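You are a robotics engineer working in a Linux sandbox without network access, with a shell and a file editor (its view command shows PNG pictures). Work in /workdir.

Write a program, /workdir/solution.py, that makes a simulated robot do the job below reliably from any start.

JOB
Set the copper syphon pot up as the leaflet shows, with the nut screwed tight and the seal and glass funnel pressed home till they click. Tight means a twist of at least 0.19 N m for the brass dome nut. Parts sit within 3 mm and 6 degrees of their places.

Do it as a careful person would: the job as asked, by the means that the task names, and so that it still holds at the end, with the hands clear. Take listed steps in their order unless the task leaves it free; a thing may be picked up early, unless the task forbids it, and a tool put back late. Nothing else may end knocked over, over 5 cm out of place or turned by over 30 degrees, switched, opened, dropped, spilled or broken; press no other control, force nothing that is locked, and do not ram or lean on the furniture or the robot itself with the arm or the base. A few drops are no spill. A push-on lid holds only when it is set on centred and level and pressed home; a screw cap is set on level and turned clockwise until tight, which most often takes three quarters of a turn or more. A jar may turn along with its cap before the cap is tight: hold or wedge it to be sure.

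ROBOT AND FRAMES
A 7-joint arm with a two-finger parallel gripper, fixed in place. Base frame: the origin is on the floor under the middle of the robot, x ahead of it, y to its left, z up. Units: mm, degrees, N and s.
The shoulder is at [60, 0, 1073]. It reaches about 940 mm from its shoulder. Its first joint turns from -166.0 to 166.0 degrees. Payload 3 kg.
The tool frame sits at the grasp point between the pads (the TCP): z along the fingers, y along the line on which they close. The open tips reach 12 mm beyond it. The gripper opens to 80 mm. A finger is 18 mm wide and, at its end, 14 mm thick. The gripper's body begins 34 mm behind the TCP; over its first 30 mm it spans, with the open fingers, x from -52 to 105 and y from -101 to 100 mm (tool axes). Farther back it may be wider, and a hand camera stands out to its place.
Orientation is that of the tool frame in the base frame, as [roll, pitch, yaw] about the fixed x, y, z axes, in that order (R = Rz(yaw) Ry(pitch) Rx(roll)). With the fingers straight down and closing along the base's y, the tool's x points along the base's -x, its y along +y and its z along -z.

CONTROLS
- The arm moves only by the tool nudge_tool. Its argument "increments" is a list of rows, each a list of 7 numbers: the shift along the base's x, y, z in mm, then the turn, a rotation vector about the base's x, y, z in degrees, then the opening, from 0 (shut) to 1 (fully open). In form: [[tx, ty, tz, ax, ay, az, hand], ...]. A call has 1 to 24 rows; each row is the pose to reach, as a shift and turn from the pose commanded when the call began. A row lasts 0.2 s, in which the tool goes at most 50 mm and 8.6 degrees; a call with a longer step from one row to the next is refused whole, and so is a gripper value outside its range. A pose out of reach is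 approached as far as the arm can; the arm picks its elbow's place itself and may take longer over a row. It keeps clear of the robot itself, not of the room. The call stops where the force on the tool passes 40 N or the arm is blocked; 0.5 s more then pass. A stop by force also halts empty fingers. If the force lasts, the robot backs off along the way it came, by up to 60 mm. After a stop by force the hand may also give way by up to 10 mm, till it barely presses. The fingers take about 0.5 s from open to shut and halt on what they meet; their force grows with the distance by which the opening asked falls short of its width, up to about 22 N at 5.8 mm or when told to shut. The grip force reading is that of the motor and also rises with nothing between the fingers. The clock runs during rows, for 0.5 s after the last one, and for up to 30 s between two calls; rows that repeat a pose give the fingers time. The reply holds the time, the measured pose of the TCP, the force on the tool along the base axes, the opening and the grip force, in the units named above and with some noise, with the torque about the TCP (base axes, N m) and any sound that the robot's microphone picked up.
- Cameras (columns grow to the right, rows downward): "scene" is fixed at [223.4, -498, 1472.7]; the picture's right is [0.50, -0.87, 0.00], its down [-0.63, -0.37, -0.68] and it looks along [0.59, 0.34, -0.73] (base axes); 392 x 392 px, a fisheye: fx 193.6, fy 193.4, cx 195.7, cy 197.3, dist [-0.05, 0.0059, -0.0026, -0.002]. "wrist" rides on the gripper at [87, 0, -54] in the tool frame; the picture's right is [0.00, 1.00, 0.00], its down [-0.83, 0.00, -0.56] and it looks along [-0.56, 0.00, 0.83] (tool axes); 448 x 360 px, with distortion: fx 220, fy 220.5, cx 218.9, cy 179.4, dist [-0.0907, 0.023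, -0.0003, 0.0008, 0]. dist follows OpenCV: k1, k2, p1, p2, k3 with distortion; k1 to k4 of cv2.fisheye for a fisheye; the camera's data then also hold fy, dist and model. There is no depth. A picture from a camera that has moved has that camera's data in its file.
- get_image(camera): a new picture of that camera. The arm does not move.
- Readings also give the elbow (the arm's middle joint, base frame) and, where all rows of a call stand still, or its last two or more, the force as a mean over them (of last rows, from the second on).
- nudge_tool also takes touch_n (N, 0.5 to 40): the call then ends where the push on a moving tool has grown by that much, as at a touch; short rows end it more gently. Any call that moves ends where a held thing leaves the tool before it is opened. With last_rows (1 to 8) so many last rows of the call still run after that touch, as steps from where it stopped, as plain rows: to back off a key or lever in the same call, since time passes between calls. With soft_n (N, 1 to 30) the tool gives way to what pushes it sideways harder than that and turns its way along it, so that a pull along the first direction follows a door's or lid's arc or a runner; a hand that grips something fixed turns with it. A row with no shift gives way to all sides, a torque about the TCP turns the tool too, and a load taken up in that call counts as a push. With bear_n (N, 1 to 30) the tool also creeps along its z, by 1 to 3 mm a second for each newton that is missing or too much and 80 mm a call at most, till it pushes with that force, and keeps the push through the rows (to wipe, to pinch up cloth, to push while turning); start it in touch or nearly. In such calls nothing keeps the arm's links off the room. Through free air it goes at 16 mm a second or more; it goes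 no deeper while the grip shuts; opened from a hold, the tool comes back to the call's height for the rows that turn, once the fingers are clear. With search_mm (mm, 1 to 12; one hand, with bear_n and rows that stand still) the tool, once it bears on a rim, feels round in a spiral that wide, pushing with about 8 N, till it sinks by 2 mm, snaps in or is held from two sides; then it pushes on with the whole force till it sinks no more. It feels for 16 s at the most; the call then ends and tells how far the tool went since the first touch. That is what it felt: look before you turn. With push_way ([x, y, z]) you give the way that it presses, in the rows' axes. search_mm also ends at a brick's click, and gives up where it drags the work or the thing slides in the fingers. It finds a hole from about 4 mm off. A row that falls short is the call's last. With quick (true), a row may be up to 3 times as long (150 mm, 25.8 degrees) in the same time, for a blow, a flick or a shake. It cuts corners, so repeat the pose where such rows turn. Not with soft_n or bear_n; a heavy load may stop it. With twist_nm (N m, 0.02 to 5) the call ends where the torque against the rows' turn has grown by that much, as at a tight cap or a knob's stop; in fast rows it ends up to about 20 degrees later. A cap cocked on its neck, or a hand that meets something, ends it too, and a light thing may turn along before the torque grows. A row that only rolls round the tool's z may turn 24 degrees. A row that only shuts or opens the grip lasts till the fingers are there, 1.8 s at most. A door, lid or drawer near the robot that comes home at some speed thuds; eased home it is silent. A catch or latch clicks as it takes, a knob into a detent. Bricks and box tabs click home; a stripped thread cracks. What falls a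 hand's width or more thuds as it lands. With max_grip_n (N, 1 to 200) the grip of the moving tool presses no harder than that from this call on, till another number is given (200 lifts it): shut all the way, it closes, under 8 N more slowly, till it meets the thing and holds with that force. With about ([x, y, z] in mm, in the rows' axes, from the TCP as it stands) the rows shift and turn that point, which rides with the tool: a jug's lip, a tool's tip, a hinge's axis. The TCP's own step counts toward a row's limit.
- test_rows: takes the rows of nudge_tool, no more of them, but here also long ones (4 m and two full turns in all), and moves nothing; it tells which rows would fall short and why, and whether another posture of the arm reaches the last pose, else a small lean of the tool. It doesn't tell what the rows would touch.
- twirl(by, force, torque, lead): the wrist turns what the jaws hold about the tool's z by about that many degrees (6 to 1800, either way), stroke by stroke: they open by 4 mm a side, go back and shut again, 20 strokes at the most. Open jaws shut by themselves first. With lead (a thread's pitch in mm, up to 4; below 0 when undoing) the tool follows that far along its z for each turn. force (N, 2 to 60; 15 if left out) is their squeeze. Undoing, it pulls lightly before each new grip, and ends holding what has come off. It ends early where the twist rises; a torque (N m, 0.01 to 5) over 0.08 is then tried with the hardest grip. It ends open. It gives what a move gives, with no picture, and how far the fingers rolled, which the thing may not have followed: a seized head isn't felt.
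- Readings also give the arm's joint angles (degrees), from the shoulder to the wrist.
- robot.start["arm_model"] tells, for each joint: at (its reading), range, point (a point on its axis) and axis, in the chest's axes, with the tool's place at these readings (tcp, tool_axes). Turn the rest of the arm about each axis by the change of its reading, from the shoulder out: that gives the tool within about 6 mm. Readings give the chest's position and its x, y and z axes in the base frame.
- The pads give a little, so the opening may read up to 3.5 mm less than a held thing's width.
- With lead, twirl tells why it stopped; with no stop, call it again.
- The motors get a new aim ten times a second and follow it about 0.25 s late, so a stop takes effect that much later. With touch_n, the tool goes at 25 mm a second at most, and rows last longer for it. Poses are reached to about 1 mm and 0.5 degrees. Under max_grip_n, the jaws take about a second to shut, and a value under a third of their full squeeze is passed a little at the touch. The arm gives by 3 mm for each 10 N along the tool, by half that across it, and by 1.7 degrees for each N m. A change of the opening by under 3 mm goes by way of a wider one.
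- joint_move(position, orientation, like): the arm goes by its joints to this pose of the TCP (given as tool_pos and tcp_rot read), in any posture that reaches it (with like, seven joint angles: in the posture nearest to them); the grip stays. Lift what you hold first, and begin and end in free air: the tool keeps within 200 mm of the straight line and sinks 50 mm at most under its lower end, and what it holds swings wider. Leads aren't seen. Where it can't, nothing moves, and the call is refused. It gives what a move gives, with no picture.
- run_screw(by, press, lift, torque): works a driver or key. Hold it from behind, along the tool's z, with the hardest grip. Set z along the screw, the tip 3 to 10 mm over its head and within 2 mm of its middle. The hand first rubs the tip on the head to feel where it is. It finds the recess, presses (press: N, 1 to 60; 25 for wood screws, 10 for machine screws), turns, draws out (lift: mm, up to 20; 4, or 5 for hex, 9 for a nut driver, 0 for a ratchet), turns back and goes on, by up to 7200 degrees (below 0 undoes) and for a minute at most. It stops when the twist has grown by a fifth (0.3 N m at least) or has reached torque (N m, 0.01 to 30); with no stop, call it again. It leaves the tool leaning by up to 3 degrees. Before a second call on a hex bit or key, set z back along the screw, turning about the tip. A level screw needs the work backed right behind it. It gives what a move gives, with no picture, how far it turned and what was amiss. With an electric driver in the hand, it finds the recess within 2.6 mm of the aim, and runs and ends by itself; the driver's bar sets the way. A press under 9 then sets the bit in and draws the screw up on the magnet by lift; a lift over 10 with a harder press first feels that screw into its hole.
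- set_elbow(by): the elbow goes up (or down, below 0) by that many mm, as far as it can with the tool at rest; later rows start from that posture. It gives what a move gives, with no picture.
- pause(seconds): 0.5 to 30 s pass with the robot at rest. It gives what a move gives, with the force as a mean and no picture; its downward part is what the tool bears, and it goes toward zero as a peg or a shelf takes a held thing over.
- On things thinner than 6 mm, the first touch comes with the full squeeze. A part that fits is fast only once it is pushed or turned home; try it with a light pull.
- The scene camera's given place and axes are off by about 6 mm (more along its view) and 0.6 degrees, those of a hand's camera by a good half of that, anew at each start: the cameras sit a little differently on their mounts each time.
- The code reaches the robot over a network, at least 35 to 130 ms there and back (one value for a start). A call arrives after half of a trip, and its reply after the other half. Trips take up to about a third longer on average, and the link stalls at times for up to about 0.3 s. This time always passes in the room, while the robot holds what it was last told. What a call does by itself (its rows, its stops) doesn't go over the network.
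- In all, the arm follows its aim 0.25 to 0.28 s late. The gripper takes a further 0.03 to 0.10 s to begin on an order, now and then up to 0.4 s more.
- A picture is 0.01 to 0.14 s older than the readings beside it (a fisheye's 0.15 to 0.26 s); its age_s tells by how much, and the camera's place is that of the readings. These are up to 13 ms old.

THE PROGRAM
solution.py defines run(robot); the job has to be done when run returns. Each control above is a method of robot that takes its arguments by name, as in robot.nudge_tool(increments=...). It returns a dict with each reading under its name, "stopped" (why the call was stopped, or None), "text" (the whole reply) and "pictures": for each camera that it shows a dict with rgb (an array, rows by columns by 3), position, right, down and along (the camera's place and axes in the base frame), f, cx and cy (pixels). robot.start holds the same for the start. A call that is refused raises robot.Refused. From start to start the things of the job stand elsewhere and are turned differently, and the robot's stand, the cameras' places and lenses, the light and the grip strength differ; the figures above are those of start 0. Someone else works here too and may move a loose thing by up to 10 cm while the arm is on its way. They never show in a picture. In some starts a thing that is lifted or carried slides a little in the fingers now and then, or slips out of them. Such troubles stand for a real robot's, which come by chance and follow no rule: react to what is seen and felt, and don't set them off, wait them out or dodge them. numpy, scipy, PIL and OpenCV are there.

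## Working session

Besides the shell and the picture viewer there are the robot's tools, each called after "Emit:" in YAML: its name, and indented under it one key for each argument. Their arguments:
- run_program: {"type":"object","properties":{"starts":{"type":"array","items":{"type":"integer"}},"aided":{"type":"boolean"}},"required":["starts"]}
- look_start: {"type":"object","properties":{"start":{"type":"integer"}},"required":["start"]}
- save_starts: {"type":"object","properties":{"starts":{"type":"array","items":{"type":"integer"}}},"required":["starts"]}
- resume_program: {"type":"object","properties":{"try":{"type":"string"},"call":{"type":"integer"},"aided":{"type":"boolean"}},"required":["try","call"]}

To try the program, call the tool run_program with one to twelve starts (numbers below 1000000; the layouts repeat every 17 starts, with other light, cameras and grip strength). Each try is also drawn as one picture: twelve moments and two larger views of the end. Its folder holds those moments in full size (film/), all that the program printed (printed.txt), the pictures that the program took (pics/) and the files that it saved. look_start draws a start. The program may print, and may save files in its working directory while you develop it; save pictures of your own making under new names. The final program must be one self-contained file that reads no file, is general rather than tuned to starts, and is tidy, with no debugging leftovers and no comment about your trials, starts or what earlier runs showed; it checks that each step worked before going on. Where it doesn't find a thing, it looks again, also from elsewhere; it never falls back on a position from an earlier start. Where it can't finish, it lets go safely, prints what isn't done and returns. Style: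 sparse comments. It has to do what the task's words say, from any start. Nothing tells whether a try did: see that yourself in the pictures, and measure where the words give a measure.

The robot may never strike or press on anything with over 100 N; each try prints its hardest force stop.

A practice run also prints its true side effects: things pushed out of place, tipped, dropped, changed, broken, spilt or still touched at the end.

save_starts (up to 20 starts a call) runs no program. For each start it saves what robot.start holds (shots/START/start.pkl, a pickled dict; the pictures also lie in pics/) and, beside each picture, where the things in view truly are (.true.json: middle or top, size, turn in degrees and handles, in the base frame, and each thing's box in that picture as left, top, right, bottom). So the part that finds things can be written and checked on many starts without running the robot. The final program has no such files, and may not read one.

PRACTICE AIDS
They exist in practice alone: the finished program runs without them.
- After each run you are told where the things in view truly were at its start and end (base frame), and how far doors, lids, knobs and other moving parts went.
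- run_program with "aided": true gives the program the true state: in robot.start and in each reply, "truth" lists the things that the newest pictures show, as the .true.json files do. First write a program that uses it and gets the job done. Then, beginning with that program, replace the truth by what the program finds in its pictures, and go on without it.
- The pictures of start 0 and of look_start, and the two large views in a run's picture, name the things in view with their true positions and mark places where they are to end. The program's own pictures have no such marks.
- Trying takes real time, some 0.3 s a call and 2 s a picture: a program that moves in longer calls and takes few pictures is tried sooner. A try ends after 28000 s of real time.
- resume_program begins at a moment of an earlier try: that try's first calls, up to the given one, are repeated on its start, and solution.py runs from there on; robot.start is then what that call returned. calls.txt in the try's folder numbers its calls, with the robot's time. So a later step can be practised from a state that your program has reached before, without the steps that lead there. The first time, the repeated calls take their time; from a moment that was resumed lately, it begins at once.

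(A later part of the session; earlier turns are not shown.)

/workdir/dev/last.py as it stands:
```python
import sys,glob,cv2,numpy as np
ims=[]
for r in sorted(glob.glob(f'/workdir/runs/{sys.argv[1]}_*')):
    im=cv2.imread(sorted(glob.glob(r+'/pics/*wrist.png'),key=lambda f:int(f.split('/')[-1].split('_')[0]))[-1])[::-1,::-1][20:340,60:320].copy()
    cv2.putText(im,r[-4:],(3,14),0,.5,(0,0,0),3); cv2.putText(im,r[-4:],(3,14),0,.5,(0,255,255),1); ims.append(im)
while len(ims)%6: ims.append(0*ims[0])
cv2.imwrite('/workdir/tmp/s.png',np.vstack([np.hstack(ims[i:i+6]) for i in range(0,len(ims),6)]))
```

Emit:
run_program:
  starts: [1027,1028,1029,1030,1031,1032,1033,1034,1035,1036,1037,1038]

```text
start 1027: the program ran to its end; ended at 1342 s after 693 calls; force stops 0; side effects: none; picture: runs/053_start1027/film.png
truly, at the start (base frame, mm): copper spirit burner middle [646.0, 394.0, 769.0], turned -43.0 degrees; steel snuffer middle [441.0, 369.0, 761.0], turned -9.0 degrees; steel windscreen middle [658.0, 264.0, 777.0], turned -52.0 degrees; copper fork arm middle [332.0, 564.0, 754.0], turned -42.0 degrees; collared glass globe middle [415.0, 685.0, 818.0], turned -38.0 degrees; copper syphon lid middle [782.0, 378.0, 764.0], turned -41.0 degrees; red rubber seal middle [592.0, 340.0, 760.0], turned -49.0 degrees; small glass funnel middle [356.0, 772.0, 877.0], turned -38.0 degrees
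truly, at the end (base frame, mm): steel windscreen middle [547.0, 490.0, 814.0], turned 12.0 degrees; copper fork arm middle [522.0, 511.0, 944.0], turned -48.0 degrees; collared glass globe middle [543.0, 487.0, 905.0], turned -73.0 degrees; white cloth filter middle [543.0, 487.0, 1025.0], turned -61.0 degrees; copper syphon lid middle [544.0, 487.0, 1089.0], turned -32.0 degrees; brass dome nut middle [493.0, 543.0, 960.0], turned -49.0 degrees; red rubber seal middle [543.0, 487.0, 960.0], turned -62.0 degrees; small glass funnel middle [543.0, 487.0, 977.0], turned -61.0 degrees; walnut syphon stand middle [534.0, 501.0, 854.0], turned -46.0 degrees
wick holder: it slipped out of the fingers
snuffer: it slipped out of the fingers
snuffer: no clear way
lid: it slipped out of the fingers
The syphon pot is set up.

start 1028: the program ran to its end; ended at 1033 s after 509 calls; force stops 0; side effects: none; picture: runs/053_start1028/film.png
truly, at the start (base frame, mm): copper spirit burner middle [636.0, 381.0, 769.0], turned -43.0 degrees; white wick holder middle [406.0, 698.0, 775.0], turned -36.0 degrees; steel snuffer middle [430.0, 434.0, 761.0], turned -40.0 degrees; steel windscreen middle [690.0, 311.0, 777.0], turned -24.0 degrees; copper fork arm middle [351.0, 620.0, 754.0], turned -36.0 degrees; collared glass globe middle [479.0, 672.0, 818.0], turned -36.0 degrees; white cloth filter middle [347.0, 749.0, 803.0], turned -36.0 degrees; copper syphon lid middle [747.0, 387.0, 764.0], turned -45.0 degrees; round handled stirrer middle [470.0, 738.0, 823.0], turned -36.0 degrees; brass dome nut middle [410.0, 545.0, 761.0], turned -50.0 degrees; red rubber seal middle [483.0, 375.0, 760.0], turned -40.0 degrees; small glass funnel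 middle [417.0, 757.0, 877.0], turned -36.0 degrees; walnut syphon stand middle [535.0, 493.0, 854.0], turned -45.0 degrees; beech drying board middle [438.0, 717.0, 810.0], turned -36.0 degrees
truly, at the end (base frame, mm): copper spirit burner middle [548.0, 480.0, 782.0], turned 128.0 degrees; steel windscreen middle [548.0, 481.0, 814.0], turned 23.0 degrees; copper fork arm middle [523.0, 503.0, 944.0], turned -47.0 degrees; collared glass globe middle [546.0, 480.0, 905.0], turned -119.0 degrees; white cloth filter middle [546.0, 480.0, 1025.0], turned -59.0 degrees; copper syphon lid middle [546.0, 480.0, 1089.0], turned -29.0 degrees; brass dome nut middle [494.0, 534.0, 960.0], turned -114.0 degrees; red rubber seal middle [546.0, 480.0, 960.0], turned -39.0 degrees; small glass funnel middle [546.0, 480.0, 977.0], turned -58.0 degrees; walnut syphon stand middle [535.0, 493.0, 854.0], turned -45.0 degrees
truly, parts that move: dial turns from 0 (shut) to 355 (open) degrees: 0 at the start, 0 to 0 on the way, 0 at the end
windscreen: it slipped out of the fingers
lid: it slipped out of the fingers
lid: it slipped out of the fingers
The syphon pot is set up.

start 1029: the program ran to its end; ended at 818 s after 410 calls; force stops 0; side effects: none; picture: runs/053_start1029/film.png
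truly, at the start (base frame, mm): copper spirit burner middle [637.0, 380.0, 769.0], turned -49.0 degrees; white wick holder middle [407.0, 717.0, 775.0], turned -21.0 degrees; steel snuffer middle [484.0, 326.0, 761.0], turned -65.0 degrees; steel windscreen middle [697.0, 260.0, 777.0], turned -61.0 degrees; copper fork arm middle [339.0, 606.0, 754.0], turned -58.0 degrees; collared glass globe middle [484.0, 711.0, 818.0], turned -21.0 degrees; white cloth filter middle [336.0, 751.0, 803.0], turned -21.0 degrees; copper syphon lid middle [753.0, 369.0, 764.0], turned -43.0 degrees; round handled stirrer middle [458.0, 772.0, 823.0], turned -21.0 degrees; brass dome nut middle [473.0, 423.0, 761.0], turned -62.0 degrees; red rubber seal middle [583.0, 295.0, 760.0], turned -42.0 degrees; small glass funnel middle [402.0, 777.0, 877.0], turned -21.0 degrees
truly, at the end (base frame, mm): copper fork arm middle [523.0, 504.0, 944.0], turned -48.0 degrees; collared glass globe middle [546.0, 479.0, 905.0], turned -72.0 degrees; white cloth filter middle [546.0, 478.0, 1025.0], turned -48.0 degrees; copper syphon lid middle [545.0, 479.0, 1089.0], turned -19.0 degrees; brass dome nut middle [494.0, 535.0, 960.0], turned -71.0 degrees; red rubber seal middle [546.0, 479.0, 960.0], turned -32.0 degrees; small glass funnel middle [546.0, 479.0, 977.0], turned -36.0 degrees; walnut syphon stand middle [534.0, 494.0, 854.0], turned -46.0 degrees
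The syphon pot is set up.

start 1030: the program ran to its end; ended at 856 s after 427 calls; force stops 0; side effects: none; picture: runs/053_start1030/film.png
truly, at the start (base frame, mm): copper spirit burner middle [644.0, 379.0, 769.0], turned -46.0 degrees; white wick holder middle [370.0, 691.0, 775.0], turned -64.0 degrees; steel snuffer middle [497.0, 349.0, 761.0], turned -12.0 degrees; steel windscreen middle [696.0, 248.0, 777.0], turned -19.0 degrees; copper fork arm middle [304.0, 547.0, 754.0], turned -64.0 degrees; collared glass globe middle [422.0, 634.0, 818.0], turned -64.0 degrees; white cloth filter middle [340.0, 763.0, 803.0], turned -64.0 degrees; copper syphon lid middle [778.0, 340.0, 764.0], turned -41.0 degrees; round handled stirrer middle [445.0, 697.0, 823.0], turned -64.0 degrees; brass dome nut middle [434.0, 415.0, 761.0], turned -39.0 degrees; red rubber seal middle [547.0, 300.0, 760.0], turned -13.0 degrees; small glass funnel middle [406.0, 738.0, 877.0], turned -64.0 degrees
truly, at the end (base frame, mm): copper spirit burner middle [548.0, 481.0, 782.0], turned 41.0 degrees; steel windscreen middle [549.0, 481.0, 814.0], turned 45.0 degrees; copper fork arm middle [524.0, 503.0, 944.0], turned -47.0 degrees; collared glass globe middle [546.0, 479.0, 905.0], turned -108.0 degrees; white cloth filter middle [546.0, 479.0, 1025.0], turned -59.0 degrees; copper syphon lid middle [546.0, 479.0, 1089.0], turned -28.0 degrees; brass dome nut middle [494.0, 535.0, 960.0], turned -36.0 degrees; red rubber seal middle [546.0, 479.0, 960.0], turned 0.0 degrees; small glass funnel middle [546.0, 479.0, 977.0], turned -84.0 degrees; walnut syphon stand middle [535.0, 493.0, 854.0], turned -45.0 degrees
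The syphon pot is set up.

start 1031: the program ran to its end; ended at 857 s after 436 calls; force stops 0; side effects: none; picture: runs/053_start1031/film.png
truly, at the start (base frame, mm): copper spirit burner middle [622.0, 384.0, 769.0], turned -39.0 degrees; white wick holder middle [364.0, 687.0, 775.0], turned -26.0 degrees; steel snuffer middle [499.0, 362.0, 761.0], turned -68.0 degrees; steel windscreen middle [677.0, 272.0, 777.0], turned -12.0 degrees; copper fork arm middle [343.0, 530.0, 754.0], turned -43.0 degrees; collared glass globe middle [440.0, 674.0, 818.0], turned -26.0 degrees; white cloth filter middle [297.0, 726.0, 803.0], turned -26.0 degrees; copper syphon lid middle [742.0, 389.0, 764.0], turned -52.0 degrees; round handled stirrer middle [420.0, 738.0, 823.0], turned -26.0 degrees; brass dome nut middle [444.0, 395.0, 761.0], turned -41.0 degrees; red rubber seal middle [590.0, 307.0, 760.0], turned -30.0 degrees; small glass funnel middle [364.0, 746.0, 877.0], turned -26.0 degrees; walnut syphon stand middle [535.0, 493.0, 854.0], turned -45.0 degrees
truly, at the end (base frame, mm): steel windscreen middle [547.0, 481.0, 814.0], turned 51.0 degrees; copper fork arm middle [523.0, 504.0, 944.0], turned -48.0 degrees; collared glass globe middle [545.0, 479.0, 905.0], turned -73.0 degrees; white cloth filter middle [545.0, 479.0, 1025.0], turned -49.0 degrees; copper syphon lid middle [546.0, 479.0, 1089.0], turned -41.0 degrees; brass dome nut middle [495.0, 536.0, 960.0], turned 9.0 degrees; red rubber seal middle [545.0, 479.0, 960.0], turned -19.0 degrees; small glass funnel middle [545.0, 479.0, 977.0], turned -49.0 degrees; walnut syphon stand middle [535.0, 493.0, 854.0], turned -47.0 degrees
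The syphon pot is set up.

start 1032: the program ran to its end; ended at 1031 s after 554 calls; force stops 0; side effects: none; picture: runs/053_start1032/film.png
truly, at the start (base frame, mm): copper spirit burner middle [637.0, 379.0, 769.0], turned -44.0 degrees; white wick holder middle [392.0, 687.0, 775.0], turned -40.0 degrees; steel snuffer middle [398.0, 413.0, 761.0], turned -39.0 degrees; steel windscreen middle [698.0, 267.0, 777.0], turned -71.0 degrees; copper fork arm middle [314.0, 582.0, 754.0], turned -46.0 degrees; collared glass globe middle [463.0, 656.0, 818.0], turned -40.0 degrees; white cloth filter middle [337.0, 742.0, 803.0], turned -40.0 degrees; copper syphon lid middle [753.0, 370.0, 764.0], turned -41.0 degrees; round handled stirrer middle [459.0, 723.0, 823.0], turned -40.0 degrees; brass dome nut middle [429.0, 464.0, 761.0], turned -64.0 degrees; red rubber seal middle [526.0, 324.0, 760.0], turned -68.0 degrees; small glass funnel middle [407.0, 745.0, 877.0], turned -40.0 degrees
truly, at the end (base frame, mm): copper spirit burner middle [538.0, 484.0, 782.0], turned 32.0 degrees; steel windscreen middle [539.0, 484.0, 814.0], turned -8.0 degrees; copper fork arm middle [514.0, 505.0, 944.0], turned -47.0 degrees; collared glass globe middle [537.0, 481.0, 905.0], turned -72.0 degrees; white cloth filter middle [538.0, 481.0, 1025.0], turned -58.0 degrees; copper syphon lid middle [536.0, 480.0, 1089.0], turned -15.0 degrees; brass dome nut middle [484.0, 536.0, 960.0], turned -166.0 degrees; red rubber seal middle [537.0, 481.0, 960.0], turned -56.0 degrees; small glass funnel middle [537.0, 481.0, 977.0], turned -59.0 degrees; walnut syphon stand middle [525.0, 495.0, 854.0], turned -45.0 degrees
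nut: the pads slip on it at 0.16 N m, so no more could be measured
The syphon pot is set up.

start 1033: the program ran to its end; ended at 864 s after 424 calls; force stops 0; side effects: none; picture: runs/053_start1033/film.png
truly, at the start (base frame, mm): copper spirit burner middle [644.0, 412.0, 769.0], turned -47.0 degrees; white wick holder middle [332.0, 699.0, 775.0], turned -44.0 degrees; steel snuffer middle [477.0, 345.0, 761.0], turned -63.0 degrees; steel windscreen middle [630.0, 281.0, 777.0], turned -72.0 degrees; copper fork arm middle [319.0, 592.0, 754.0], turned -37.0 degrees; collared glass globe middle [401.0, 664.0, 818.0], turned -44.0 degrees; white cloth filter middle [280.0, 757.0, 803.0], turned -44.0 degrees; copper syphon lid middle [739.0, 378.0, 764.0], turned -45.0 degrees; round handled stirrer middle [401.0, 730.0, 823.0], turned -44.0 degrees; brass dome nut middle [436.0, 430.0, 761.0], turned -64.0 degrees; red rubber seal middle [527.0, 323.0, 760.0], turned -38.0 degrees; small glass funnel middle [351.0, 756.0, 877.0], turned -44.0 degrees; beech drying board middle [366.0, 714.0, 810.0], turned -44.0 degrees
truly, at the end (base frame, mm): copper fork arm middle [523.0, 504.0, 944.0], turned -47.0 degrees; collared glass globe middle [546.0, 480.0, 905.0], turned -72.0 degrees; white cloth filter middle [546.0, 480.0, 1025.0], turned -59.0 degrees; copper syphon lid middle [546.0, 481.0, 1089.0], turned -20.0 degrees; brass dome nut middle [494.0, 535.0, 960.0], turned -88.0 degrees; red rubber seal middle [546.0, 480.0, 960.0], turned -26.0 degrees; small glass funnel middle [546.0, 480.0, 977.0], turned -55.0 degrees; walnut syphon stand middle [534.0, 494.0, 854.0], turned -46.0 degrees
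burner: it slipped out of the fingers
The syphon pot is set up.

start 1034: the program ran to its end; ended at 836 s after 413 calls; force stops 0; side effects: none; picture: runs/053_start1034/film.png
truly, at the start (base frame, mm): copper spirit burner middle [648.0, 410.0, 769.0], turned -43.0 degrees; white wick holder middle [364.0, 660.0, 775.0], turned -46.0 degrees; steel snuffer middle [475.0, 426.0, 761.0], turned -60.0 degrees; steel windscreen middle [642.0, 259.0, 777.0], turned -67.0 degrees; copper fork arm middle [332.0, 534.0, 754.0], turned -57.0 degrees; collared glass globe middle [431.0, 623.0, 818.0], turned -46.0 degrees; white cloth filter middle [314.0, 720.0, 803.0], turned -46.0 degrees; copper syphon lid middle [768.0, 354.0, 764.0], turned -27.0 degrees; round handled stirrer middle [434.0, 689.0, 823.0], turned -46.0 degrees; brass dome nut middle [430.0, 390.0, 761.0], turned -80.0 degrees; red rubber seal middle [494.0, 349.0, 760.0], turned -47.0 degrees; small glass funnel middle [385.0, 717.0, 877.0], turned -46.0 degrees
truly, at the end (base frame, mm): steel windscreen middle [548.0, 481.0, 814.0], turned -4.0 degrees; copper fork arm middle [523.0, 504.0, 944.0], turned -47.0 degrees; collared glass globe middle [546.0, 479.0, 905.0], turned -95.0 degrees; white cloth filter middle [547.0, 480.0, 1025.0], turned -59.0 degrees; copper syphon lid middle [546.0, 480.0, 1089.0], turned -14.0 degrees; brass dome nut middle [494.0, 535.0, 960.0], turned -108.0 degrees; red rubber seal middle [546.0, 479.0, 960.0], turned -34.0 degrees; small glass funnel middle [546.0, 479.0, 977.0], turned -59.0 degrees; walnut syphon stand middle [534.0, 493.0, 854.0], turned -46.0 degrees
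The syphon pot is set up.

start 1035: the program ran to its end; ended at 987 s after 481 calls; force stops 0; side effects: none; picture: runs/053_start1035/film.png
truly, at the start (base frame, mm): copper spirit burner middle [638.0, 388.0, 769.0], turned -46.0 degrees; white wick holder middle [368.0, 718.0, 775.0], turned -30.0 degrees; steel snuffer middle [472.0, 361.0, 761.0], turned -77.0 degrees; steel windscreen middle [687.0, 272.0, 777.0], turned -16.0 degrees; copper fork arm middle [323.0, 590.0, 754.0], turned -42.0 degrees; collared glass globe middle [443.0, 700.0, 818.0], turned -30.0 degrees; white cloth filter middle [304.0, 763.0, 803.0], turned -30.0 degrees; copper syphon lid middle [758.0, 388.0, 764.0], turned -48.0 degrees; round handled stirrer middle [428.0, 765.0, 823.0], turned -30.0 degrees; brass dome nut middle [423.0, 445.0, 761.0], turned -82.0 degrees; red rubber seal middle [542.0, 314.0, 760.0], turned -55.0 degrees; small glass funnel middle [373.0, 778.0, 877.0], turned -30.0 degrees
truly, at the end (base frame, mm): copper spirit burner middle [548.0, 481.0, 782.0], turned 40.0 degrees; steel windscreen middle [549.0, 480.0, 814.0], turned 47.0 degrees; copper fork arm middle [524.0, 504.0, 944.0], turned -47.0 degrees; collared glass globe middle [547.0, 479.0, 905.0], turned -70.0 degrees; white cloth filter middle [547.0, 479.0, 1025.0], turned -59.0 degrees; copper syphon lid middle [548.0, 480.0, 1089.0], turned -47.0 degrees; round handled stirrer middle [609.0, 471.0, 838.0], turned 136.0 degrees; brass dome nut middle [495.0, 535.0, 960.0], turned 121.0 degrees; red rubber seal middle [547.0, 479.0, 960.0], turned -42.0 degrees; small glass funnel middle [547.0, 479.0, 977.0], turned -61.0 degrees; walnut syphon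 stand middle [535.0, 494.0, 854.0], turned -45.0 degrees
truly, parts that move: dial turns from 0 (shut) to 355 (open) degrees: 0 at the start, 0 to 0 on the way, 0 at the end
nut: it slipped out of the fingers
The syphon pot is set up.

start 1036: the program ran to its end; ended at 912 s after 458 calls; force stops 0; side effects: none; picture: runs/053_start1036/film.png
truly, at the start (base frame, mm): copper spirit burner middle [630.0, 381.0, 769.0], turned -46.0 degrees; white wick holder middle [320.0, 704.0, 775.0], turned -51.0 degrees; steel snuffer middle [441.0, 414.0, 761.0], turned -56.0 degrees; steel windscreen middle [687.0, 279.0, 777.0], turned -26.0 degrees; copper fork arm middle [314.0, 561.0, 754.0], turned -61.0 degrees; collared glass globe middle [384.0, 660.0, 818.0], turned -51.0 degrees; white cloth filter middle [276.0, 769.0, 803.0], turned -51.0 degrees; copper syphon lid middle [762.0, 377.0, 764.0], turned -39.0 degrees; round handled stirrer middle [393.0, 726.0, 823.0], turned -51.0 degrees; brass dome nut middle [394.0, 465.0, 761.0], turned -73.0 degrees; red rubber seal middle [533.0, 304.0, 760.0], turned -59.0 degrees; small glass funnel middle [346.0, 758.0, 877.0], turned -51.0 degrees; beech drying board middle [356.0, 714.0, 810.0], turned -51.0 degrees
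truly, at the end (base frame, mm): steel windscreen middle [547.0, 479.0, 814.0], turned 36.0 degrees; copper fork arm middle [523.0, 503.0, 944.0], turned -48.0 degrees; collared glass globe middle [546.0, 477.0, 905.0], turned -71.0 degrees; white cloth filter middle [547.0, 477.0, 1025.0], turned -71.0 degrees; copper syphon lid middle [546.0, 477.0, 1089.0], turned -14.0 degrees; brass dome nut middle [494.0, 535.0, 960.0], turned -126.0 degrees; red rubber seal middle [546.0, 477.0, 960.0], turned -47.0 degrees; small glass funnel middle [546.0, 477.0, 977.0], turned -72.0 degrees; walnut syphon stand middle [534.0, 493.0, 854.0], turned -46.0 degrees
The syphon pot is set up.

start 1037: the program ran to its end; ended at 848 s after 417 calls; force stops 0; side effects: none; picture: runs/053_start1037/film.png
truly, at the start (base frame, mm): copper spirit burner middle [637.0, 396.0, 769.0], turned -35.0 degrees; white wick holder middle [415.0, 712.0, 775.0], turned -25.0 degrees; steel snuffer middle [492.0, 338.0, 761.0], turned -68.0 degrees; steel windscreen middle [672.0, 263.0, 777.0], turned -36.0 degrees; copper fork arm middle [318.0, 610.0, 754.0], turned -32.0 degrees; collared glass globe middle [491.0, 700.0, 818.0], turned -25.0 degrees; white cloth filter middle [347.0, 750.0, 803.0], turned -25.0 degrees; copper syphon lid middle [757.0, 378.0, 764.0], turned -56.0 degrees; round handled stirrer middle [470.0, 763.0, 823.0], turned -25.0 degrees; brass dome nut middle [420.0, 578.0, 761.0], turned -54.0 degrees; red rubber seal middle [451.0, 400.0, 760.0], turned -37.0 degrees; small glass funnel middle [415.0, 771.0, 877.0], turned -25.0 degrees; walnut syphon stand middle [535.0, 493.0, 854.0], turned -45.0 degrees
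truly, at the end (base frame, mm): copper fork arm middle [524.0, 503.0, 944.0], turned -48.0 degrees; collared glass globe middle [545.0, 478.0, 905.0], turned -95.0 degrees; white cloth filter middle [545.0, 478.0, 1025.0], turned -48.0 degrees; copper syphon lid middle [545.0, 478.0, 1089.0], turned -44.0 degrees; brass dome nut middle [495.0, 535.0, 960.0], turned -48.0 degrees; red rubber seal middle [545.0, 478.0, 960.0], turned -36.0 degrees; small glass funnel middle [545.0, 478.0, 977.0], turned -48.0 degrees; walnut syphon stand middle [535.0, 493.0, 854.0], turned -46.0 degrees
truly, parts that move: dial turns from 0 (shut) to 355 (open) degrees: 0 at the start, 0 to 0 on the way, 0 at the end
The syphon pot is set up.

start 1038: the program ran to its end; ended at 874 s after 431 calls; force stops 0; side effects: none; picture: runs/053_start1038/film.png
truly, at the start (base frame, mm): copper spirit burner middle [621.0, 378.0, 769.0], turned -47.0 degrees; white wick holder middle [367.0, 701.0, 775.0], turned -27.0 degrees; steel snuffer middle [462.0, 386.0, 761.0], turned -58.0 degrees; steel windscreen middle [676.0, 260.0, 777.0], turned -27.0 degrees; copper fork arm middle [306.0, 567.0, 754.0], turned -56.0 degrees; collared glass globe middle [443.0, 687.0, 818.0], turned -27.0 degrees; white cloth filter middle [300.0, 741.0, 803.0], turned -27.0 degrees; copper syphon lid middle [688.0, 444.0, 764.0], turned -44.0 degrees; round handled stirrer middle [423.0, 750.0, 823.0], turned -27.0 degrees; brass dome nut middle [424.0, 418.0, 761.0], turned -27.0 degrees; red rubber seal middle [505.0, 346.0, 760.0], turned -7.0 degrees; small glass funnel middle [368.0, 761.0, 877.0], turned -27.0 degrees; walnut syphon stand middle [535.0, 493.0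, 854.0], turned -45.0 degrees; beech drying board middle [395.0, 725.0, 810.0], turned -27.0 degrees
truly, at the end (base frame, mm): steel windscreen middle [549.0, 479.0, 814.0], turned 35.0 degrees; copper fork arm middle [523.0, 502.0, 944.0], turned -49.0 degrees; collared glass globe middle [544.0, 477.0, 905.0], turned -72.0 degrees; white cloth filter middle [544.0, 477.0, 1025.0], turned -52.0 degrees; copper syphon lid middle [545.0, 477.0, 1089.0], turned -93.0 degrees; round handled stirrer middle [609.0, 467.0, 838.0], turned 134.0 degrees; brass dome nut middle [495.0, 534.0, 960.0], turned -37.0 degrees; red rubber seal middle [544.0, 477.0, 960.0], turned 5.0 degrees; small glass funnel middle [544.0, 477.0, 977.0], turned -49.0 degrees; walnut syphon stand middle [535.0, 492.0, 854.0], turned -46.0 degrees
The syphon pot is set up.
```

```bash
cd /workdir && python3 dev/last.py 053; ls runs/053_start1032 | head; grep -n "def .*nut\|def tighten\|def screw" -n solution.py; sed -n '/^class Job/,$p' solution.py | head -700 | grep -n "nut" 
```

```text
calls.txt
film
film.png
pics
printed.txt
solution.py
1669:    def screw(self, step):
1677:    def tighten(self, step):
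144:        if step.name == "nut":
220:            for _ in range(3):  # The jaws open in mid-turn: a hand that stops shut springs back and loosens the nut.
232:            print(f"nut: the pads slip on it at {twist:.2f} N m, so no more could be measured")
235:        """Takes the nut dead centre; off centre, the hand would crank the stand round."""
272:        if step.name == "nut":  # It has pulled the fork arm level, and turned it within its play.
276:        if not self.sits(step, [view]) and step.name not in ("nut", *PRESSED):
319:        if name == "nut":
```

View /workdir/tmp/s.png

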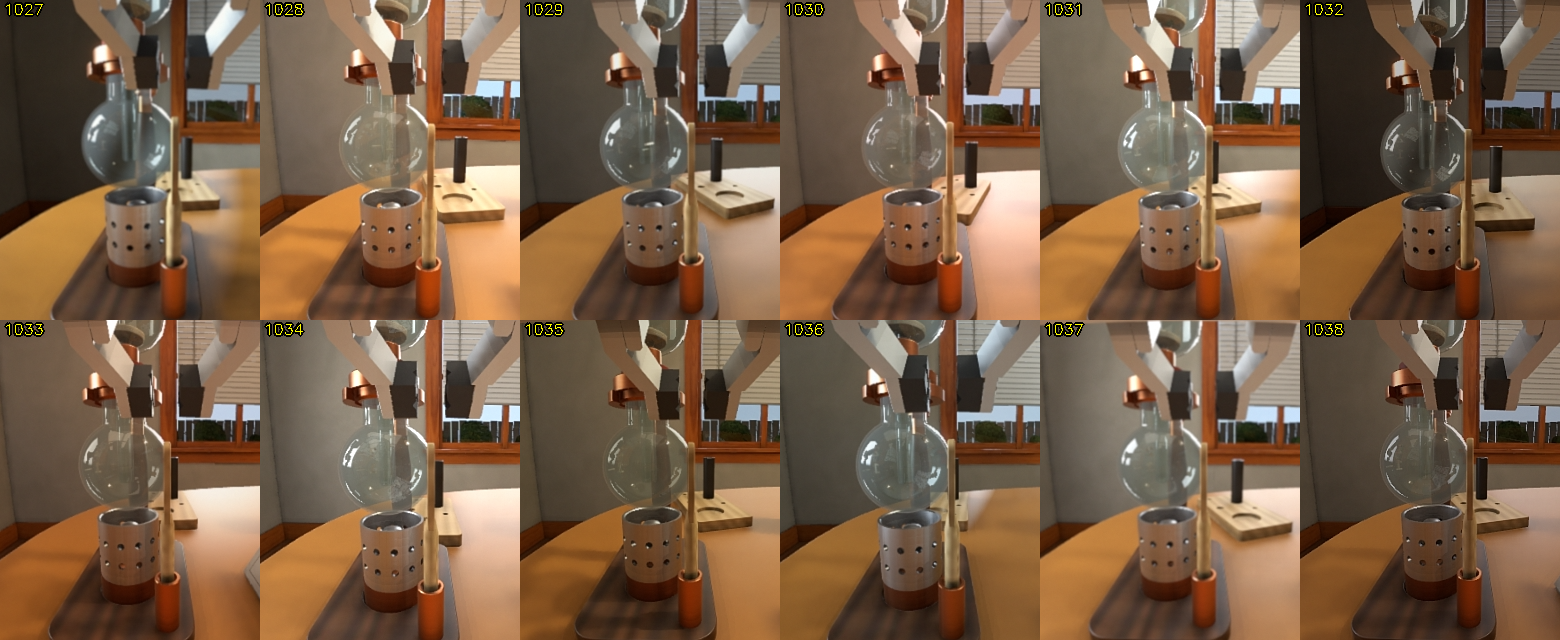

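```bash
cd /workdir && cat src/70_job.py
```

```text
# ---------------------------------------------------------------- the steps

class Grip:
    """A way to hold a part: where, how wide it is there, the hand's lean and, unless it is round, the hand's yaws."""

    def __init__(self, point, width, lean, back=0.0, yaws=None, play=0, spare=18):
        self.point, self.width, self.lean, self.back, self.yaws, self.play = point, width, lean, back, yaws, play
        self.level = lean <= -55
        self.wide = min(80, width + (10 if self.level else spare))


def grips(height, width, *leans, **options):
    return [Grip((0, 0, height), width, lean, **options) for lean in leans]


class Step:
    """One panel of the leaflet: a part is drawn `lift` upward and lowered by `rise` onto a point of another part.

    It begins to engage `entry` above that point, and is in once it is within `depth`, at worst `slack` more.
    `spins` are the ways it may be turned there, each with its cost.
    """

    def __init__(self, name, onto, seat, lift, rise, entry, ways=(), depth=2, slack=0, sideways=0, spins=None, droop=np.eye(4)):
        self.name, self.onto, self.seat, self.grips, self.droop = name, onto, seat, ways, droop
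        self.spins = spins or dict.fromkeys(range(0, 360, 12), 0)
        self.lift, self.rise, self.entry, self.depth, self.slack, self.sideways = lift, rise, entry, depth, slack, sideways


FORK_DROOP = moved(np.eye(4), (0, 0, 0, 0, 16, 0), np.array([12.8, 0, 0]))  # till the nut holds it level
STEPS = [
    Step("burner", "stand", (*HEARTH, 13), 40, 25, 6, grips(24, 56, 15, 22)),
    Step("wick holder", "burner", (0, 0, 24), 22, 30, 13, grips(29, 22, -60, -65, -55, back=4)),
    Step("snuffer", "wick holder", (0, 0, 24), 40, 30, 15, grips(17, 20, 10, 20)),
    Step("windscreen", "burner", (0, 0, 24), 40, 68, 8, grips(46, 56.8, 15, 22)),
    Step("fork arm", "stand", (*POST, 190), 45, 38, 19,
         [Grip((20.2, 0, 12.8), 68.3, 0, yaws=(90, -90)), Grip((30, 0, 12.8), 18, 0, yaws=(0, 180))],
         spins={0: 0}, droop=FORK_DROOP),
    Step("nut", "stand", (*POST, 199), 45, 30, 10, grips(15, 25.6, 0), depth=8.7),
    Step("globe", "fork arm", (76, 0, -91), 60, 12.5, 7, grips(113, 56, 15, 22, 30), depth=4, sideways=90),
    Step("seal", "globe", (0, 0, 101), 40, 30, 10, grips(24.7, 42, 0), depth=9),
    Step("funnel", "seal", (0, 0, -78), 115, 118, 98, grips(200, 72, 22, 30), depth=9),
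    Step("filter", "funnel", (0, 0, 105), 45, 125, 10, grips(96.5, 13, 12, 20, 28, 35)),
    Step("lid", "funnel", (0, 0, 203), 40, 25, 5, grips(29, 16, 12, 20)),
    Step("stirrer", "stand", (*TUBE, 18), 40, 60, 42, grips(120, 4, 46, 40, 50, 60, back=8, yaws=(0, 180), play=45),
         slack=14, sideways=45, spins={0: 0, 180: 0, 165: 1000, 195: 1000, 150: 1200, 210: 1200}),
]
# Where the board's parts are stood up again after a fall, to be gripped afresh.
RACKS = {name: Step(name, "board", seat, 0, entry + 22, entry, depth=4, slack=4)
         for name, seat, entry in (("wick holder", ON_BOARD["wick holder"], 14), ("globe", ON_BOARD["globe"], 8),
                                   ("filter", RACKED["filter"], 14.6), ("stirrer", (*CRADLE, 72), 48))}
SLENDER = ("filter", "stirrer")
ASKEW, HEAD_DOWN = 25, 172  # A part that leans more than the first is stood up before it is used.
REACH = 712  # from the shoulder to the wrist


def bearing(place):
    """The way a part points: by its front if it stands, by its top if it lies."""
    return heading(place[:3, 0 if tilt(place) < ASKEW else 2])


def fits_rack(name, hold):
    return name in RACKS and apply(inv(hold), FINGER_SKIN)[:, 2].min() > RACKS[name].entry + 1.5 and abs(hold[1, 2]) < 0.3


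class Planner(Scout):
    """Chooses how to take hold of a part and how to bring it home."""

    def rate(self, step, stops, width, spent=0):
        strain = max(self.arm.chain.stretch(T) for T in stops)
        if strain > REACH:
            return -99.0
        room = 18
        for T in (*stops[1:], *(blend(stops[0], stops[1], share) for share in (0, 0.6, 0.8))):
            room = min(room, self.bench.room(T, width, step.name)) if room > 0 else room
        spent += abs(wrap(facing(stops[1]) - heading(stops[1][:2, 3]) - 180 * (stops[1][2, 0] > 0.8)))
        return room - 0.02 * spent - 0.15 * max(0, strain - 690) if room > 0.5 else -99.0

    def lift(self, step, place):
        rack = RACKS.get(step.name)
        if rack and tilt(place) < ASKEW and norm((place - self.seat(rack))[:2, 3]) < 10:
            return max(step.lift, (self.seat(rack) - place)[2, 3] + rack.rise)
        return step.lift

    def pick_stops(self, step, grip, yaw):
        place = self.places[step.name]
        askew = turn(*tipping(place) * (tilt(place) < ASKEW))
        grasp = backed(pose(apply(place, grip.point), askew @ aim(yaw, grip.lean)), grip.back)
        lifted = raised(grasp, self.lift(step, place))
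        return [backed(grasp, 80), grasp, lifted, backed(lifted, 70)] if grip.level else [backed(grasp, 55), grasp, lifted]

    def plan_pick(self, step, grip):
        place = self.places[step.name]
        outward = heading(place[:2, 3] - self.arm.chain.shoulder[:2])
        if grip.yaws:
            choices = [(bearing(place) + yaw + off, 5 * abs(off))
                       for yaw in grip.yaws for off in range(-grip.play, grip.play + 1, 5)]
        else:
            choices = [(outward + off, 0) for off in (range(132, 229, 3) if grip.level else range(-108, 200, 6))]
        options = [(self.pick_stops(step, grip, yaw), spent) for yaw, spent in choices]
        return self.bench.best([(self.rate(step, stops, grip.wide, spent), stops) for stops, spent in options])

    def seat(self, step):
        return self.places[step.onto] @ pose(step.seat)

    def place_stops(self, step, hold, spin):
        home = self.seat(step) @ pose(R=turn(z=spin)) @ inv(hold)
        stops = [raised(home, step.rise), home, backed(home, 55)]
        if step.sideways:
            stops.insert(0, shifted(stops[0], step.sideways * self.seat(step)[:3, 0]))
        return stops

    def plan_place(self, step, grip, hold):
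        options = [(self.place_stops(step, hold, spin), spent) for spin, spent in step.spins.items()]
        short = 4 if step.name == "globe" else 1  # The fingertips may meet the fork just before the collar does.
        return self.bench.best([(self.rate(step, [raised(T, short) for T in stops], grip.width + 6, spent), stops)
                                for stops, spent in options])

    def as_gripped(self, step, grip, grasp):
        """A grip with play turns the part square to the pads."""
        place = self.places[step.name]
        skew = wrap(facing(grasp) - bearing(place), 180) if grip.play else 0
        return moved(place, np.r_[0, 0, 0, 0, 0, skew], apply(place, grip.point))

    def plan(self, step):
        """The grip that leaves most room both where the part stands and where it goes."""
        best, place = (-50, None, None), self.places[step.name]
        for grip in step.grips if tilt(place) < ASKEW else ():
            merit, stops = self.plan_pick(step, grip)
            if merit > best[0]:
                merit = min(merit, self.plan_place(step, grip, inv(stops[1]) @ self.as_gripped(step, grip, stops[1]))[0])
                best = max(best, (merit, grip, stops), key=lambda option: option[0])
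            if best[0] > 7:
                break
        if best[2] is None and step.name in RESTS:
            for grip in self.moving_grips(step) if tilt(place) < ASKEW else self.righting_grips(step):
                merit, stops = self.plan_pick(step, grip)
                if stops:
                    origin = self.as_gripped(step, grip, stops[1])
                    hold = inv(stops[1]) @ origin
                    if self.can_rack(step.name, grip, hold) or self.plan_set_down(step, grip, origin, hold)[1]:
                        return merit, grip, stops
        return best

    def can_rack(self, name, grip, hold):
        return fits_rack(name, hold) and self.plan_place(RACKS[name], grip, hold)[1] is not None

    def moving_grips(self, step):
        """Leaning grips, to get a part out of a tight corner."""
        return [Grip(grip.point, grip.width, lean, 4, grip.yaws) for lean in (30, -30, 42, -42, 52, -52) for grip in step.grips]

    def most_upright(self, name, place, hold):
        """How a fallen part is best laid down on the level z = 0: the hand's pose, the part's slant, and what that settles to."""
        shape, now = SHAPES[name], min(RESTS[name], key=lambda rest: abs(rest - tilt(place)))
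        hand = pose(R=turn(z=90 - heading(hold[1, :3]))) @ inv(hold)
        for slant in sorted(range(-180, 181, 4), key=abs) if abs(hold[1, 2]) < 0.3 else ():
            rest = next(rest for rest, most in RESTS[name].items() if abs(slant) <= most)
            T = shape.lying(slant, 0) @ hand
            if rest <= min(now, abs(slant) + 2) and headroom(T) > -2:
                return raised(T, max(0, -headroom(T))), abs(slant), rest
        foot = (*apply(place, shape.middle)[:2], apply(place, shape.hull)[:, 2].min())
        return shifted(place, -np.array(foot)) @ inv(hold), now, now

    def righting_cost(self, step, grip, grasp):
        """How awkward it is to stand a fallen part up with this grip; None if the hand has no room for it."""
        name, shape = step.name, SHAPES[step.name]
        place = self.as_gripped(step, grip, grasp)
        hold, hand = inv(grasp) @ place, np.vstack([PALM_SKIN + 2 * UP, finger_points(grip.width + 5)])
        if self.arm.chain.stretch(grasp) > REACH or shape.distance(apply(inv(hold), hand)).min() < 1:
            return None
        if grip.play and self.bench.gap(apply(raised(place, 1.5), shape.skin), [name]) < 0:
            return None
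        room = self.bench.room(grasp, grip.wide, name)
        if room < 1.5 or (name not in RACKS and headroom(grasp) < apply(place, shape.hull)[:, 2].min()):
            return None
        if name in RACKS:
            return (30 * (not fits_rack(name, hold)) - 0.1 * tilt(hold) - 0.7 * min(room, 10)
                    + 0.06 * abs(grip.point[2] - shape.middle[2]))
        _, slant, rest = self.most_upright(name, place, hold)
        return rest + 0.4 * max(slant - rest, 6) + 0.02 * abs(grip.lean)

    def waist_grips(self, step, low, high, side, skew, lean):
        """The grips that bring this stretch of a fallen part between the pads, with their costs."""
        place, shape = self.places[step.name], SHAPES[step.name]
        hull, waist = apply(place, shape.hull), np.arange(low, high + 0.1, 0.5)[:, None] * UP
        width = np.ptp(hull[(shape.hull[:, 2] >= low) & (shape.hull[:, 2] <= high)] @ turn(z=bearing(place))[:, 1])
        R = aim(bearing(place) + side, lean)
        for height in np.arange(low - 10, high + 10, 2 if high - low < 56 else 7):
            least = (hull[:, 2].min() + 0.9 - apply(place, height * UP)[2] - (FINGER_SKIN @ R[2]).min()) / -R[2, 2]
            for back in {max(least, back) for back in range(0, 11, 2)}:
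                hold = inv(backed(pose(apply(place, height * UP), R), back)) @ place
                on_pad = (abs(apply(hold, waist)[:, [0, 2]] - (0, 3)) < 7.5).all(1).sum() / min(len(waist), 24)
                if on_pad > 0.4:
                    yaws = None if tilt(place) > HEAD_DOWN else (side + skew,)
                    grip = Grip((0, 0, height), width, lean, back, yaws, play=5 * bool(skew), spare=11 + 0.45 * abs(skew))
                    cost = self.righting_cost(step, grip, self.pick_stops(step, grip, bearing(place) + side + skew)[1])
                    if cost is not None:
                        yield cost - 10 * min(on_pad, 1) + 0.25 * abs(skew) + 0.1 * back, grip

    def righting_grips(self, step):
        """Grips on a fallen part, first those with which it can be set down most upright, last those that only move it."""
        place, shape, found = self.places[step.name], SHAPES[step.name], []
        for skews in [(0,)] + [(-20, 20), (-40, 40)] * (step.name in SLENDER):
            for waist, side, skew, lean in itertools.product(shape.waists, (0,) if tilt(place) > HEAD_DOWN else (0, 180), skews,
                                                             range(-54, 41, 8 if skews[0] else 4)):
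                found += sorted(self.waist_grips(step, *waist, side, skew, lean), key=lambda option: option[0])[:1]
            if len(found) > 4:
                break
        length = np.ptp(apply(place, shape.hull) @ turn(z=bearing(place))[:, 0])
        point, width, back = (18 * UP, 6.6, 17) if step.name == "filter" else (shape.middle, length, 4)  # the filter by its disc
        endways = [Grip(point, width, lean, back, (90, -90))
                   for lean in (0, 20, -20) if abs(tilt(place) - 90) < 22 and width < 70]
        return [grip for _, grip in sorted(found, key=lambda option: option[0])] + endways

    def plan_set_down(self, step, grip, place, hold):
        """A free place on the table, between those where parts have stood."""
        home, _, rest = self.most_upright(step.name, place, hold)
        options, skin = [], apply(home @ hold, SHAPES[step.name].hull)
        spots = [(a + b) / 2 for a, b in itertools.combinations_with_replacement(self.homes, 2)]
        if tilt(place) < ASKEW:
            spots = [spot for spot in spots if norm(spot - place[:3, 3]) > 40]
        column = (skin + 14 * UP, 60 * UP[None], 170 * UP[None])
        spots.sort(key=lambda spot: -sum(self.bench.gap(spot + points, [step.name]) for points in column))
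        for spot, spin in itertools.product(spots[:10], range(0, 360, 20)):
            T = pose(spot, turn(z=spin))
            if self.bench.gap(apply(raised(T, 14), skin), [step.name]) > 12:
                stops = [raised(T @ home, 45), T @ home, backed(T @ home, 55)]
                away = abs(wrap(heading((T @ home @ hold)[:3, 2]) - heading(-spot)))  # The next grip comes from its top.
                options.append((self.rate(step, stops, grip.width + 8, 3 * away * (rest > 0)), stops))
        return self.bench.best(options)
```

```bash
cd /workdir && sed -n 1590,1835p solution.py
```

```text
    def insert(self, step):
        arm = self.arm
        stops = self.plan_place(step, self.grip, self.hold)[1]
        if stops is None:
            raise Trouble("there is no room to set it in")
        spin = heading((inv(self.seat(step)) @ stops[-2] @ self.hold)[:3, 0])
        self.travel(*stops)
        *above, home = self.line_up(step, spin)
        self.way_out = above[::-1]
        mouth = min(step.rise, step.entry + 7)
        if len(above) > 1 or step.rise - mouth > 15:
            arm.settle(above[0], 0.8)
            if arm.feel(above[-1], 4, 5) or arm.feel(raised(home, mouth), 3, 5):
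                raise Trouble("it met something on the way in")
            home = self.line_up(step, spin)[-1]
        arm.settle(raised(home, mouth))
        arm.feel(raised(home, SHORT if step.name in PRESSED else -8), *(GENTLY if step.onto == "funnel" else (3, 2)))
        self.reach_depth(step)

    def place(self, step):
        self.insert(step)
        if step.name == "nut":
            self.screw(step)
        if step.name in PRESSED or step.onto == "funnel":
            self.click_home(step)
        if step.name in ("globe", "seal"):
            self.centre()
        self.release(step)

    def reach_depth(self, step):
        arm, depth = self.arm, step.depth
        if self.shortfall(step) > depth - 1:
            self.measure_hold(arm.look())
        if step.onto == "funnel":
            above = raised(arm.tool, 3)
            for shift in ((-1.5, 0, 0), (1.5, 0, 0), (0, 1.5, 0), (0, -1.5, 0), (-3, 0, 0), (3, 0, 0)):
                if self.shortfall(step) > depth:
                    arm.go(raised(arm.tool, 3), step=2)
                    arm.settle(shifted(above, turn(z=facing(above)) @ shift))
                    arm.feel(raised(arm.tool, -self.shortfall(step) - 5), *GENTLY)
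        else:
            stuck, end = self.shortfall(step), SHORT if step.name in PRESSED else -5
            if stuck > depth - 0.7:
                arm.bear(3)
            if depth < self.shortfall(step) < stuck - 5:
                arm.feel(raised(arm.tool, end - self.shortfall(step)), 3)
            if self.shortfall(step) > depth:
                arm.bear(6, search_mm=3)
            if self.shortfall(step) > depth:
                arm.feel(raised(arm.tool, end - self.shortfall(step)), 3)
        if self.shortfall(step) > depth + step.slack:
            raise Trouble("it does not go in")

    def centre(self):
        """The globe has some play in the fork, and belongs over the hearth."""
        arm = self.arm
        arm.ease()
        miss = (self.places["stand"] @ pose((*HEARTH, 0)) - arm.tool @ self.hold)[:3, 3] * [1, 1, 0]
        arm.nudge([shifted(arm.tool, unit(miss) * min(0.55 * norm(miss), 1.8))] * 2)

    def click_home(self, step):
        """Presses till the seal and the funnel have clicked, giving way to what holds the part askew."""
        arm, wanted = self.arm, len({*PRESSED} & {*self.done, step.name})
        for force in (4, 4, 4, 5, 5, 5, 7, 7, 10, 13):
            if arm.clicks >= wanted:
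                return
            if arm.feel(raised(arm.tool, -9), force, 0.4) and arm.clicks < wanted:
                arm.weigh()
                twist = np.array(arm.reply["moment"]) * [1, 1, 0]
                foot = (arm.tool @ self.hold)[:3, 3] + UP * {"seal": 11, "funnel": 98}.get(self.held, 0)
                move = np.r_[np.clip(arm.force[:2] / 3, -0.5, 0.5), 0, np.clip(8 * twist, -0.8, 0.8)]
                arm.nudge([raised(moved(arm.tool, move, foot), 1)] * 2)
        if arm.clicks < wanted and arm.popped:
            self.let_go(self.seat(step))
            raise Failure("the seal has come loose")
        if arm.clicks < wanted:
            raise Trouble("it does not click home")

    def screw(self, step):
        arm = self.arm
        arm.bear(5)
        arm.roll(-np.clip(arm.chain.range[6, 1] - 20 - arm.joints[6], 0, 120), 8, bear_n=6)
        arm.ease()
        self.set_free(self.seat(step))
        self.tighten(step)

    def tighten(self, step):
        arm, seated, twist = self.arm, apply(self.seat(step), self.grip.point), 0
        for _ in range(4):
            arm.call("twirl", by=1000, force=20, torque=0.22, lead=PITCH)
            arm.opening = self.grip.wide
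            if arm.stopped:
                break
            arm.settle(pose((*seated[:2], max(arm.tool[2, 3], seated[2] + 2)), arm.tool[:3, :3]))
        before = self.places["stand"]
        for _ in range(4):
            self.clasp(step)
            for _ in range(3):  # The jaws open in mid-turn: a hand that stops shut springs back and loosens the nut.
                if apart(before, self.places["stand"])[1] < 3:
                    arm.roll(-100, 5, opening=self.grip.wide)
                    self.clasp(step)
            for _ in range(10):
                arm.roll(-3, 2)
                twist = max(twist, arm.reply["moment"][2])
                if twist > TIGHT + 0.015:
                    return
        if twist < 0.7 * TIGHT:
            raise Trouble("it does not get tight")
        if twist < TIGHT:
            print(f"nut: the pads slip on it at {twist:.2f} N m, so no more could be measured")

    def clasp(self, step):
        """Takes the nut dead centre; off centre, the hand would crank the stand round."""
        arm = self.arm
        if arm.opening < self.grip.wide:
            arm.grip(self.grip.wide)
        R = aim(facing(arm.tool) + arm.joints[6] + 30)
        arm.go(pose(apply(self.seat(step), self.grip.point), R))
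        if self.follow("stand", arm.look()) < SURE:
            raise Trouble("the stand is not where it was")
        arm.settle(pose(apply(self.seat(step), self.grip.point), R), 0.7)
        arm.grip(0)
        if abs(arm.width - self.grip.width) > 3.5:
            raise Trouble("it is not on the post")
        if norm(arm.force[:2]) > 1.5:
            arm.nudge([shifted(arm.tool, arm.force * [0.4, 0.4, 0])] * 2)

    def set_free(self, place):
        self.places[self.held], self.held, self.way_out, self.arm.holding = place, None, [], False

    def let_go(self, place, opening=0):
        arm = self.arm
        arm.ease()
        if self.held:
            self.set_free(place)
        arm.grip(np.clip(self.grip.width + 8, opening, 80))
        arm.go(backed(arm.tool, 55), step=15)

    def sits(self, step, views):
        resting = self.seat(step) @ step.droop
        place = self.settle_on(step.name, [resting], views, 1.5)
        good = place is not None and apart(place, resting)[0] < 3 and apart(place, resting)[1] < 6
        self.places[step.name] = place if good else resting
        return good

    def release(self, step):
        self.let_go(self.seat(step) @ step.droop)
        view = self.arm.look()
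        self.follow("stand", view)
        if step.name == "nut":  # It has pulled the fork arm level, and turned it within its play.
            fits = [self.fit("fork arm", self.places["stand"] @ pose((*POST, 190), turn(z=spin)), [view],
                             (0.3, 0.3, 0), (0, 0, 2), pivot=np.zeros(3)) for spin in (-2.5, 0, 2.5)]
            self.places["fork arm"] = max(fits, key=lambda fit: fit[1])[0]
        if not self.sits(step, [view]) and step.name not in ("nut", *PRESSED):
            self.lost_at = self.seat(step)
            raise Trouble("it does not sit in its place")

    def put_back(self, step):
        arm, home = self.arm, self.origin @ inv(self.hold)
        lifted = raised(home, self.lift(step, self.origin))
        self.travel(*[backed(lifted, 70)] * self.grip.level, lifted, home, backed(home, 55))
        arm.go(lifted, step=12)
        arm.settle(lifted)
        arm.feel(raised(home, -8), 3)
        self.let_go(self.origin)

    def back_out(self):
        arm, way = self.arm, self.way_out
        if self.held and not arm.holding:
            self.lost_at = arm.tool @ self.hold
            self.set_free(self.origin)
        if self.grip and not self.held:
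            arm.grip(max(arm.opening, self.grip.wide))
        self.way_out = []
        if way:
            arm.go(*way, step=12)

    def regroup(self, step, afresh):
        """Gets clear and looks again; tells whether the part turns out to be in its place."""
        name = step.name
        self.back_out()
        if self.held and afresh:
            self.put_back(step)
        before = self.places["stand"]
        self.seek("stand")
        self.carry_along(before)
        if self.held:
            return False
        seat, last = self.seat(step), self.places[name] if self.lost_at is None else self.lost_at
        if norm((last - seat)[:2, 3]) < 30:
            views = self.seek(name, seat[:3, 3], [seat @ step.droop, raised(seat, 7)])
        else:
            views = self.seek(name, last[:3, 3])
        self.lost_at = None
        if apart(self.places[name], seat)[0] > 12:
            return False
        if name == "nut":
            self.places[name] = seat
            *stops, _ = self.pick_stops(step, self.grip, heading(seat[:2, 3]))
            self.travel(*stops)
            self.arm.go(raised(stops[1], 5), step=12)
            self.tighten(step)
            self.release(step)
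            return True
        if name in PRESSED:
            return self.arm.clicks > PRESSED.index(name)
        return self.places[name][2, 3] < seat[2, 3] + 5 and self.sits(step, views)

    def do(self, step):
        troubles = []
        while len(troubles) < 6 and troubles.count(Lost) < 2:
            try:
                if not (troubles and self.regroup(step, afresh=len(troubles) in (2, 4))):
                    self.fetch(step)
                    self.place(step)
                self.done.append(step.name)
                return
            except (Trouble, Slipped) as trouble:
                print(f"{step.name}: {trouble}")
                troubles.append(type(trouble))
        raise Failure(f"the {step.name} would not go in its place")

    def withdraw(self):
        """Leaves nothing in the hand, and the hand clear of the work."""
        arm = self.arm
        self.back_out()
        if self.held:
            self.put_back(STEPS[len(self.done)])
        arm.go(*next(self.bench.ways_up(arm.tool, arm.joints, self.load()), [arm.tool]))


def run(robot):
    job = Job(robot)
    try:
        job.survey()
        for step in STEPS:
            job.do(step)
        print("The syphon pot is set up.")
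    except Exception as failure:
        print(f"Stopped: {failure}. Not done: {', '.join(step.name for step in STEPS[len(job.done):])}.")
    for _ in range(3):
        try:
            return job.withdraw()
        except Failure as failure:
            print(f"Withdrawing: {failure}")
```

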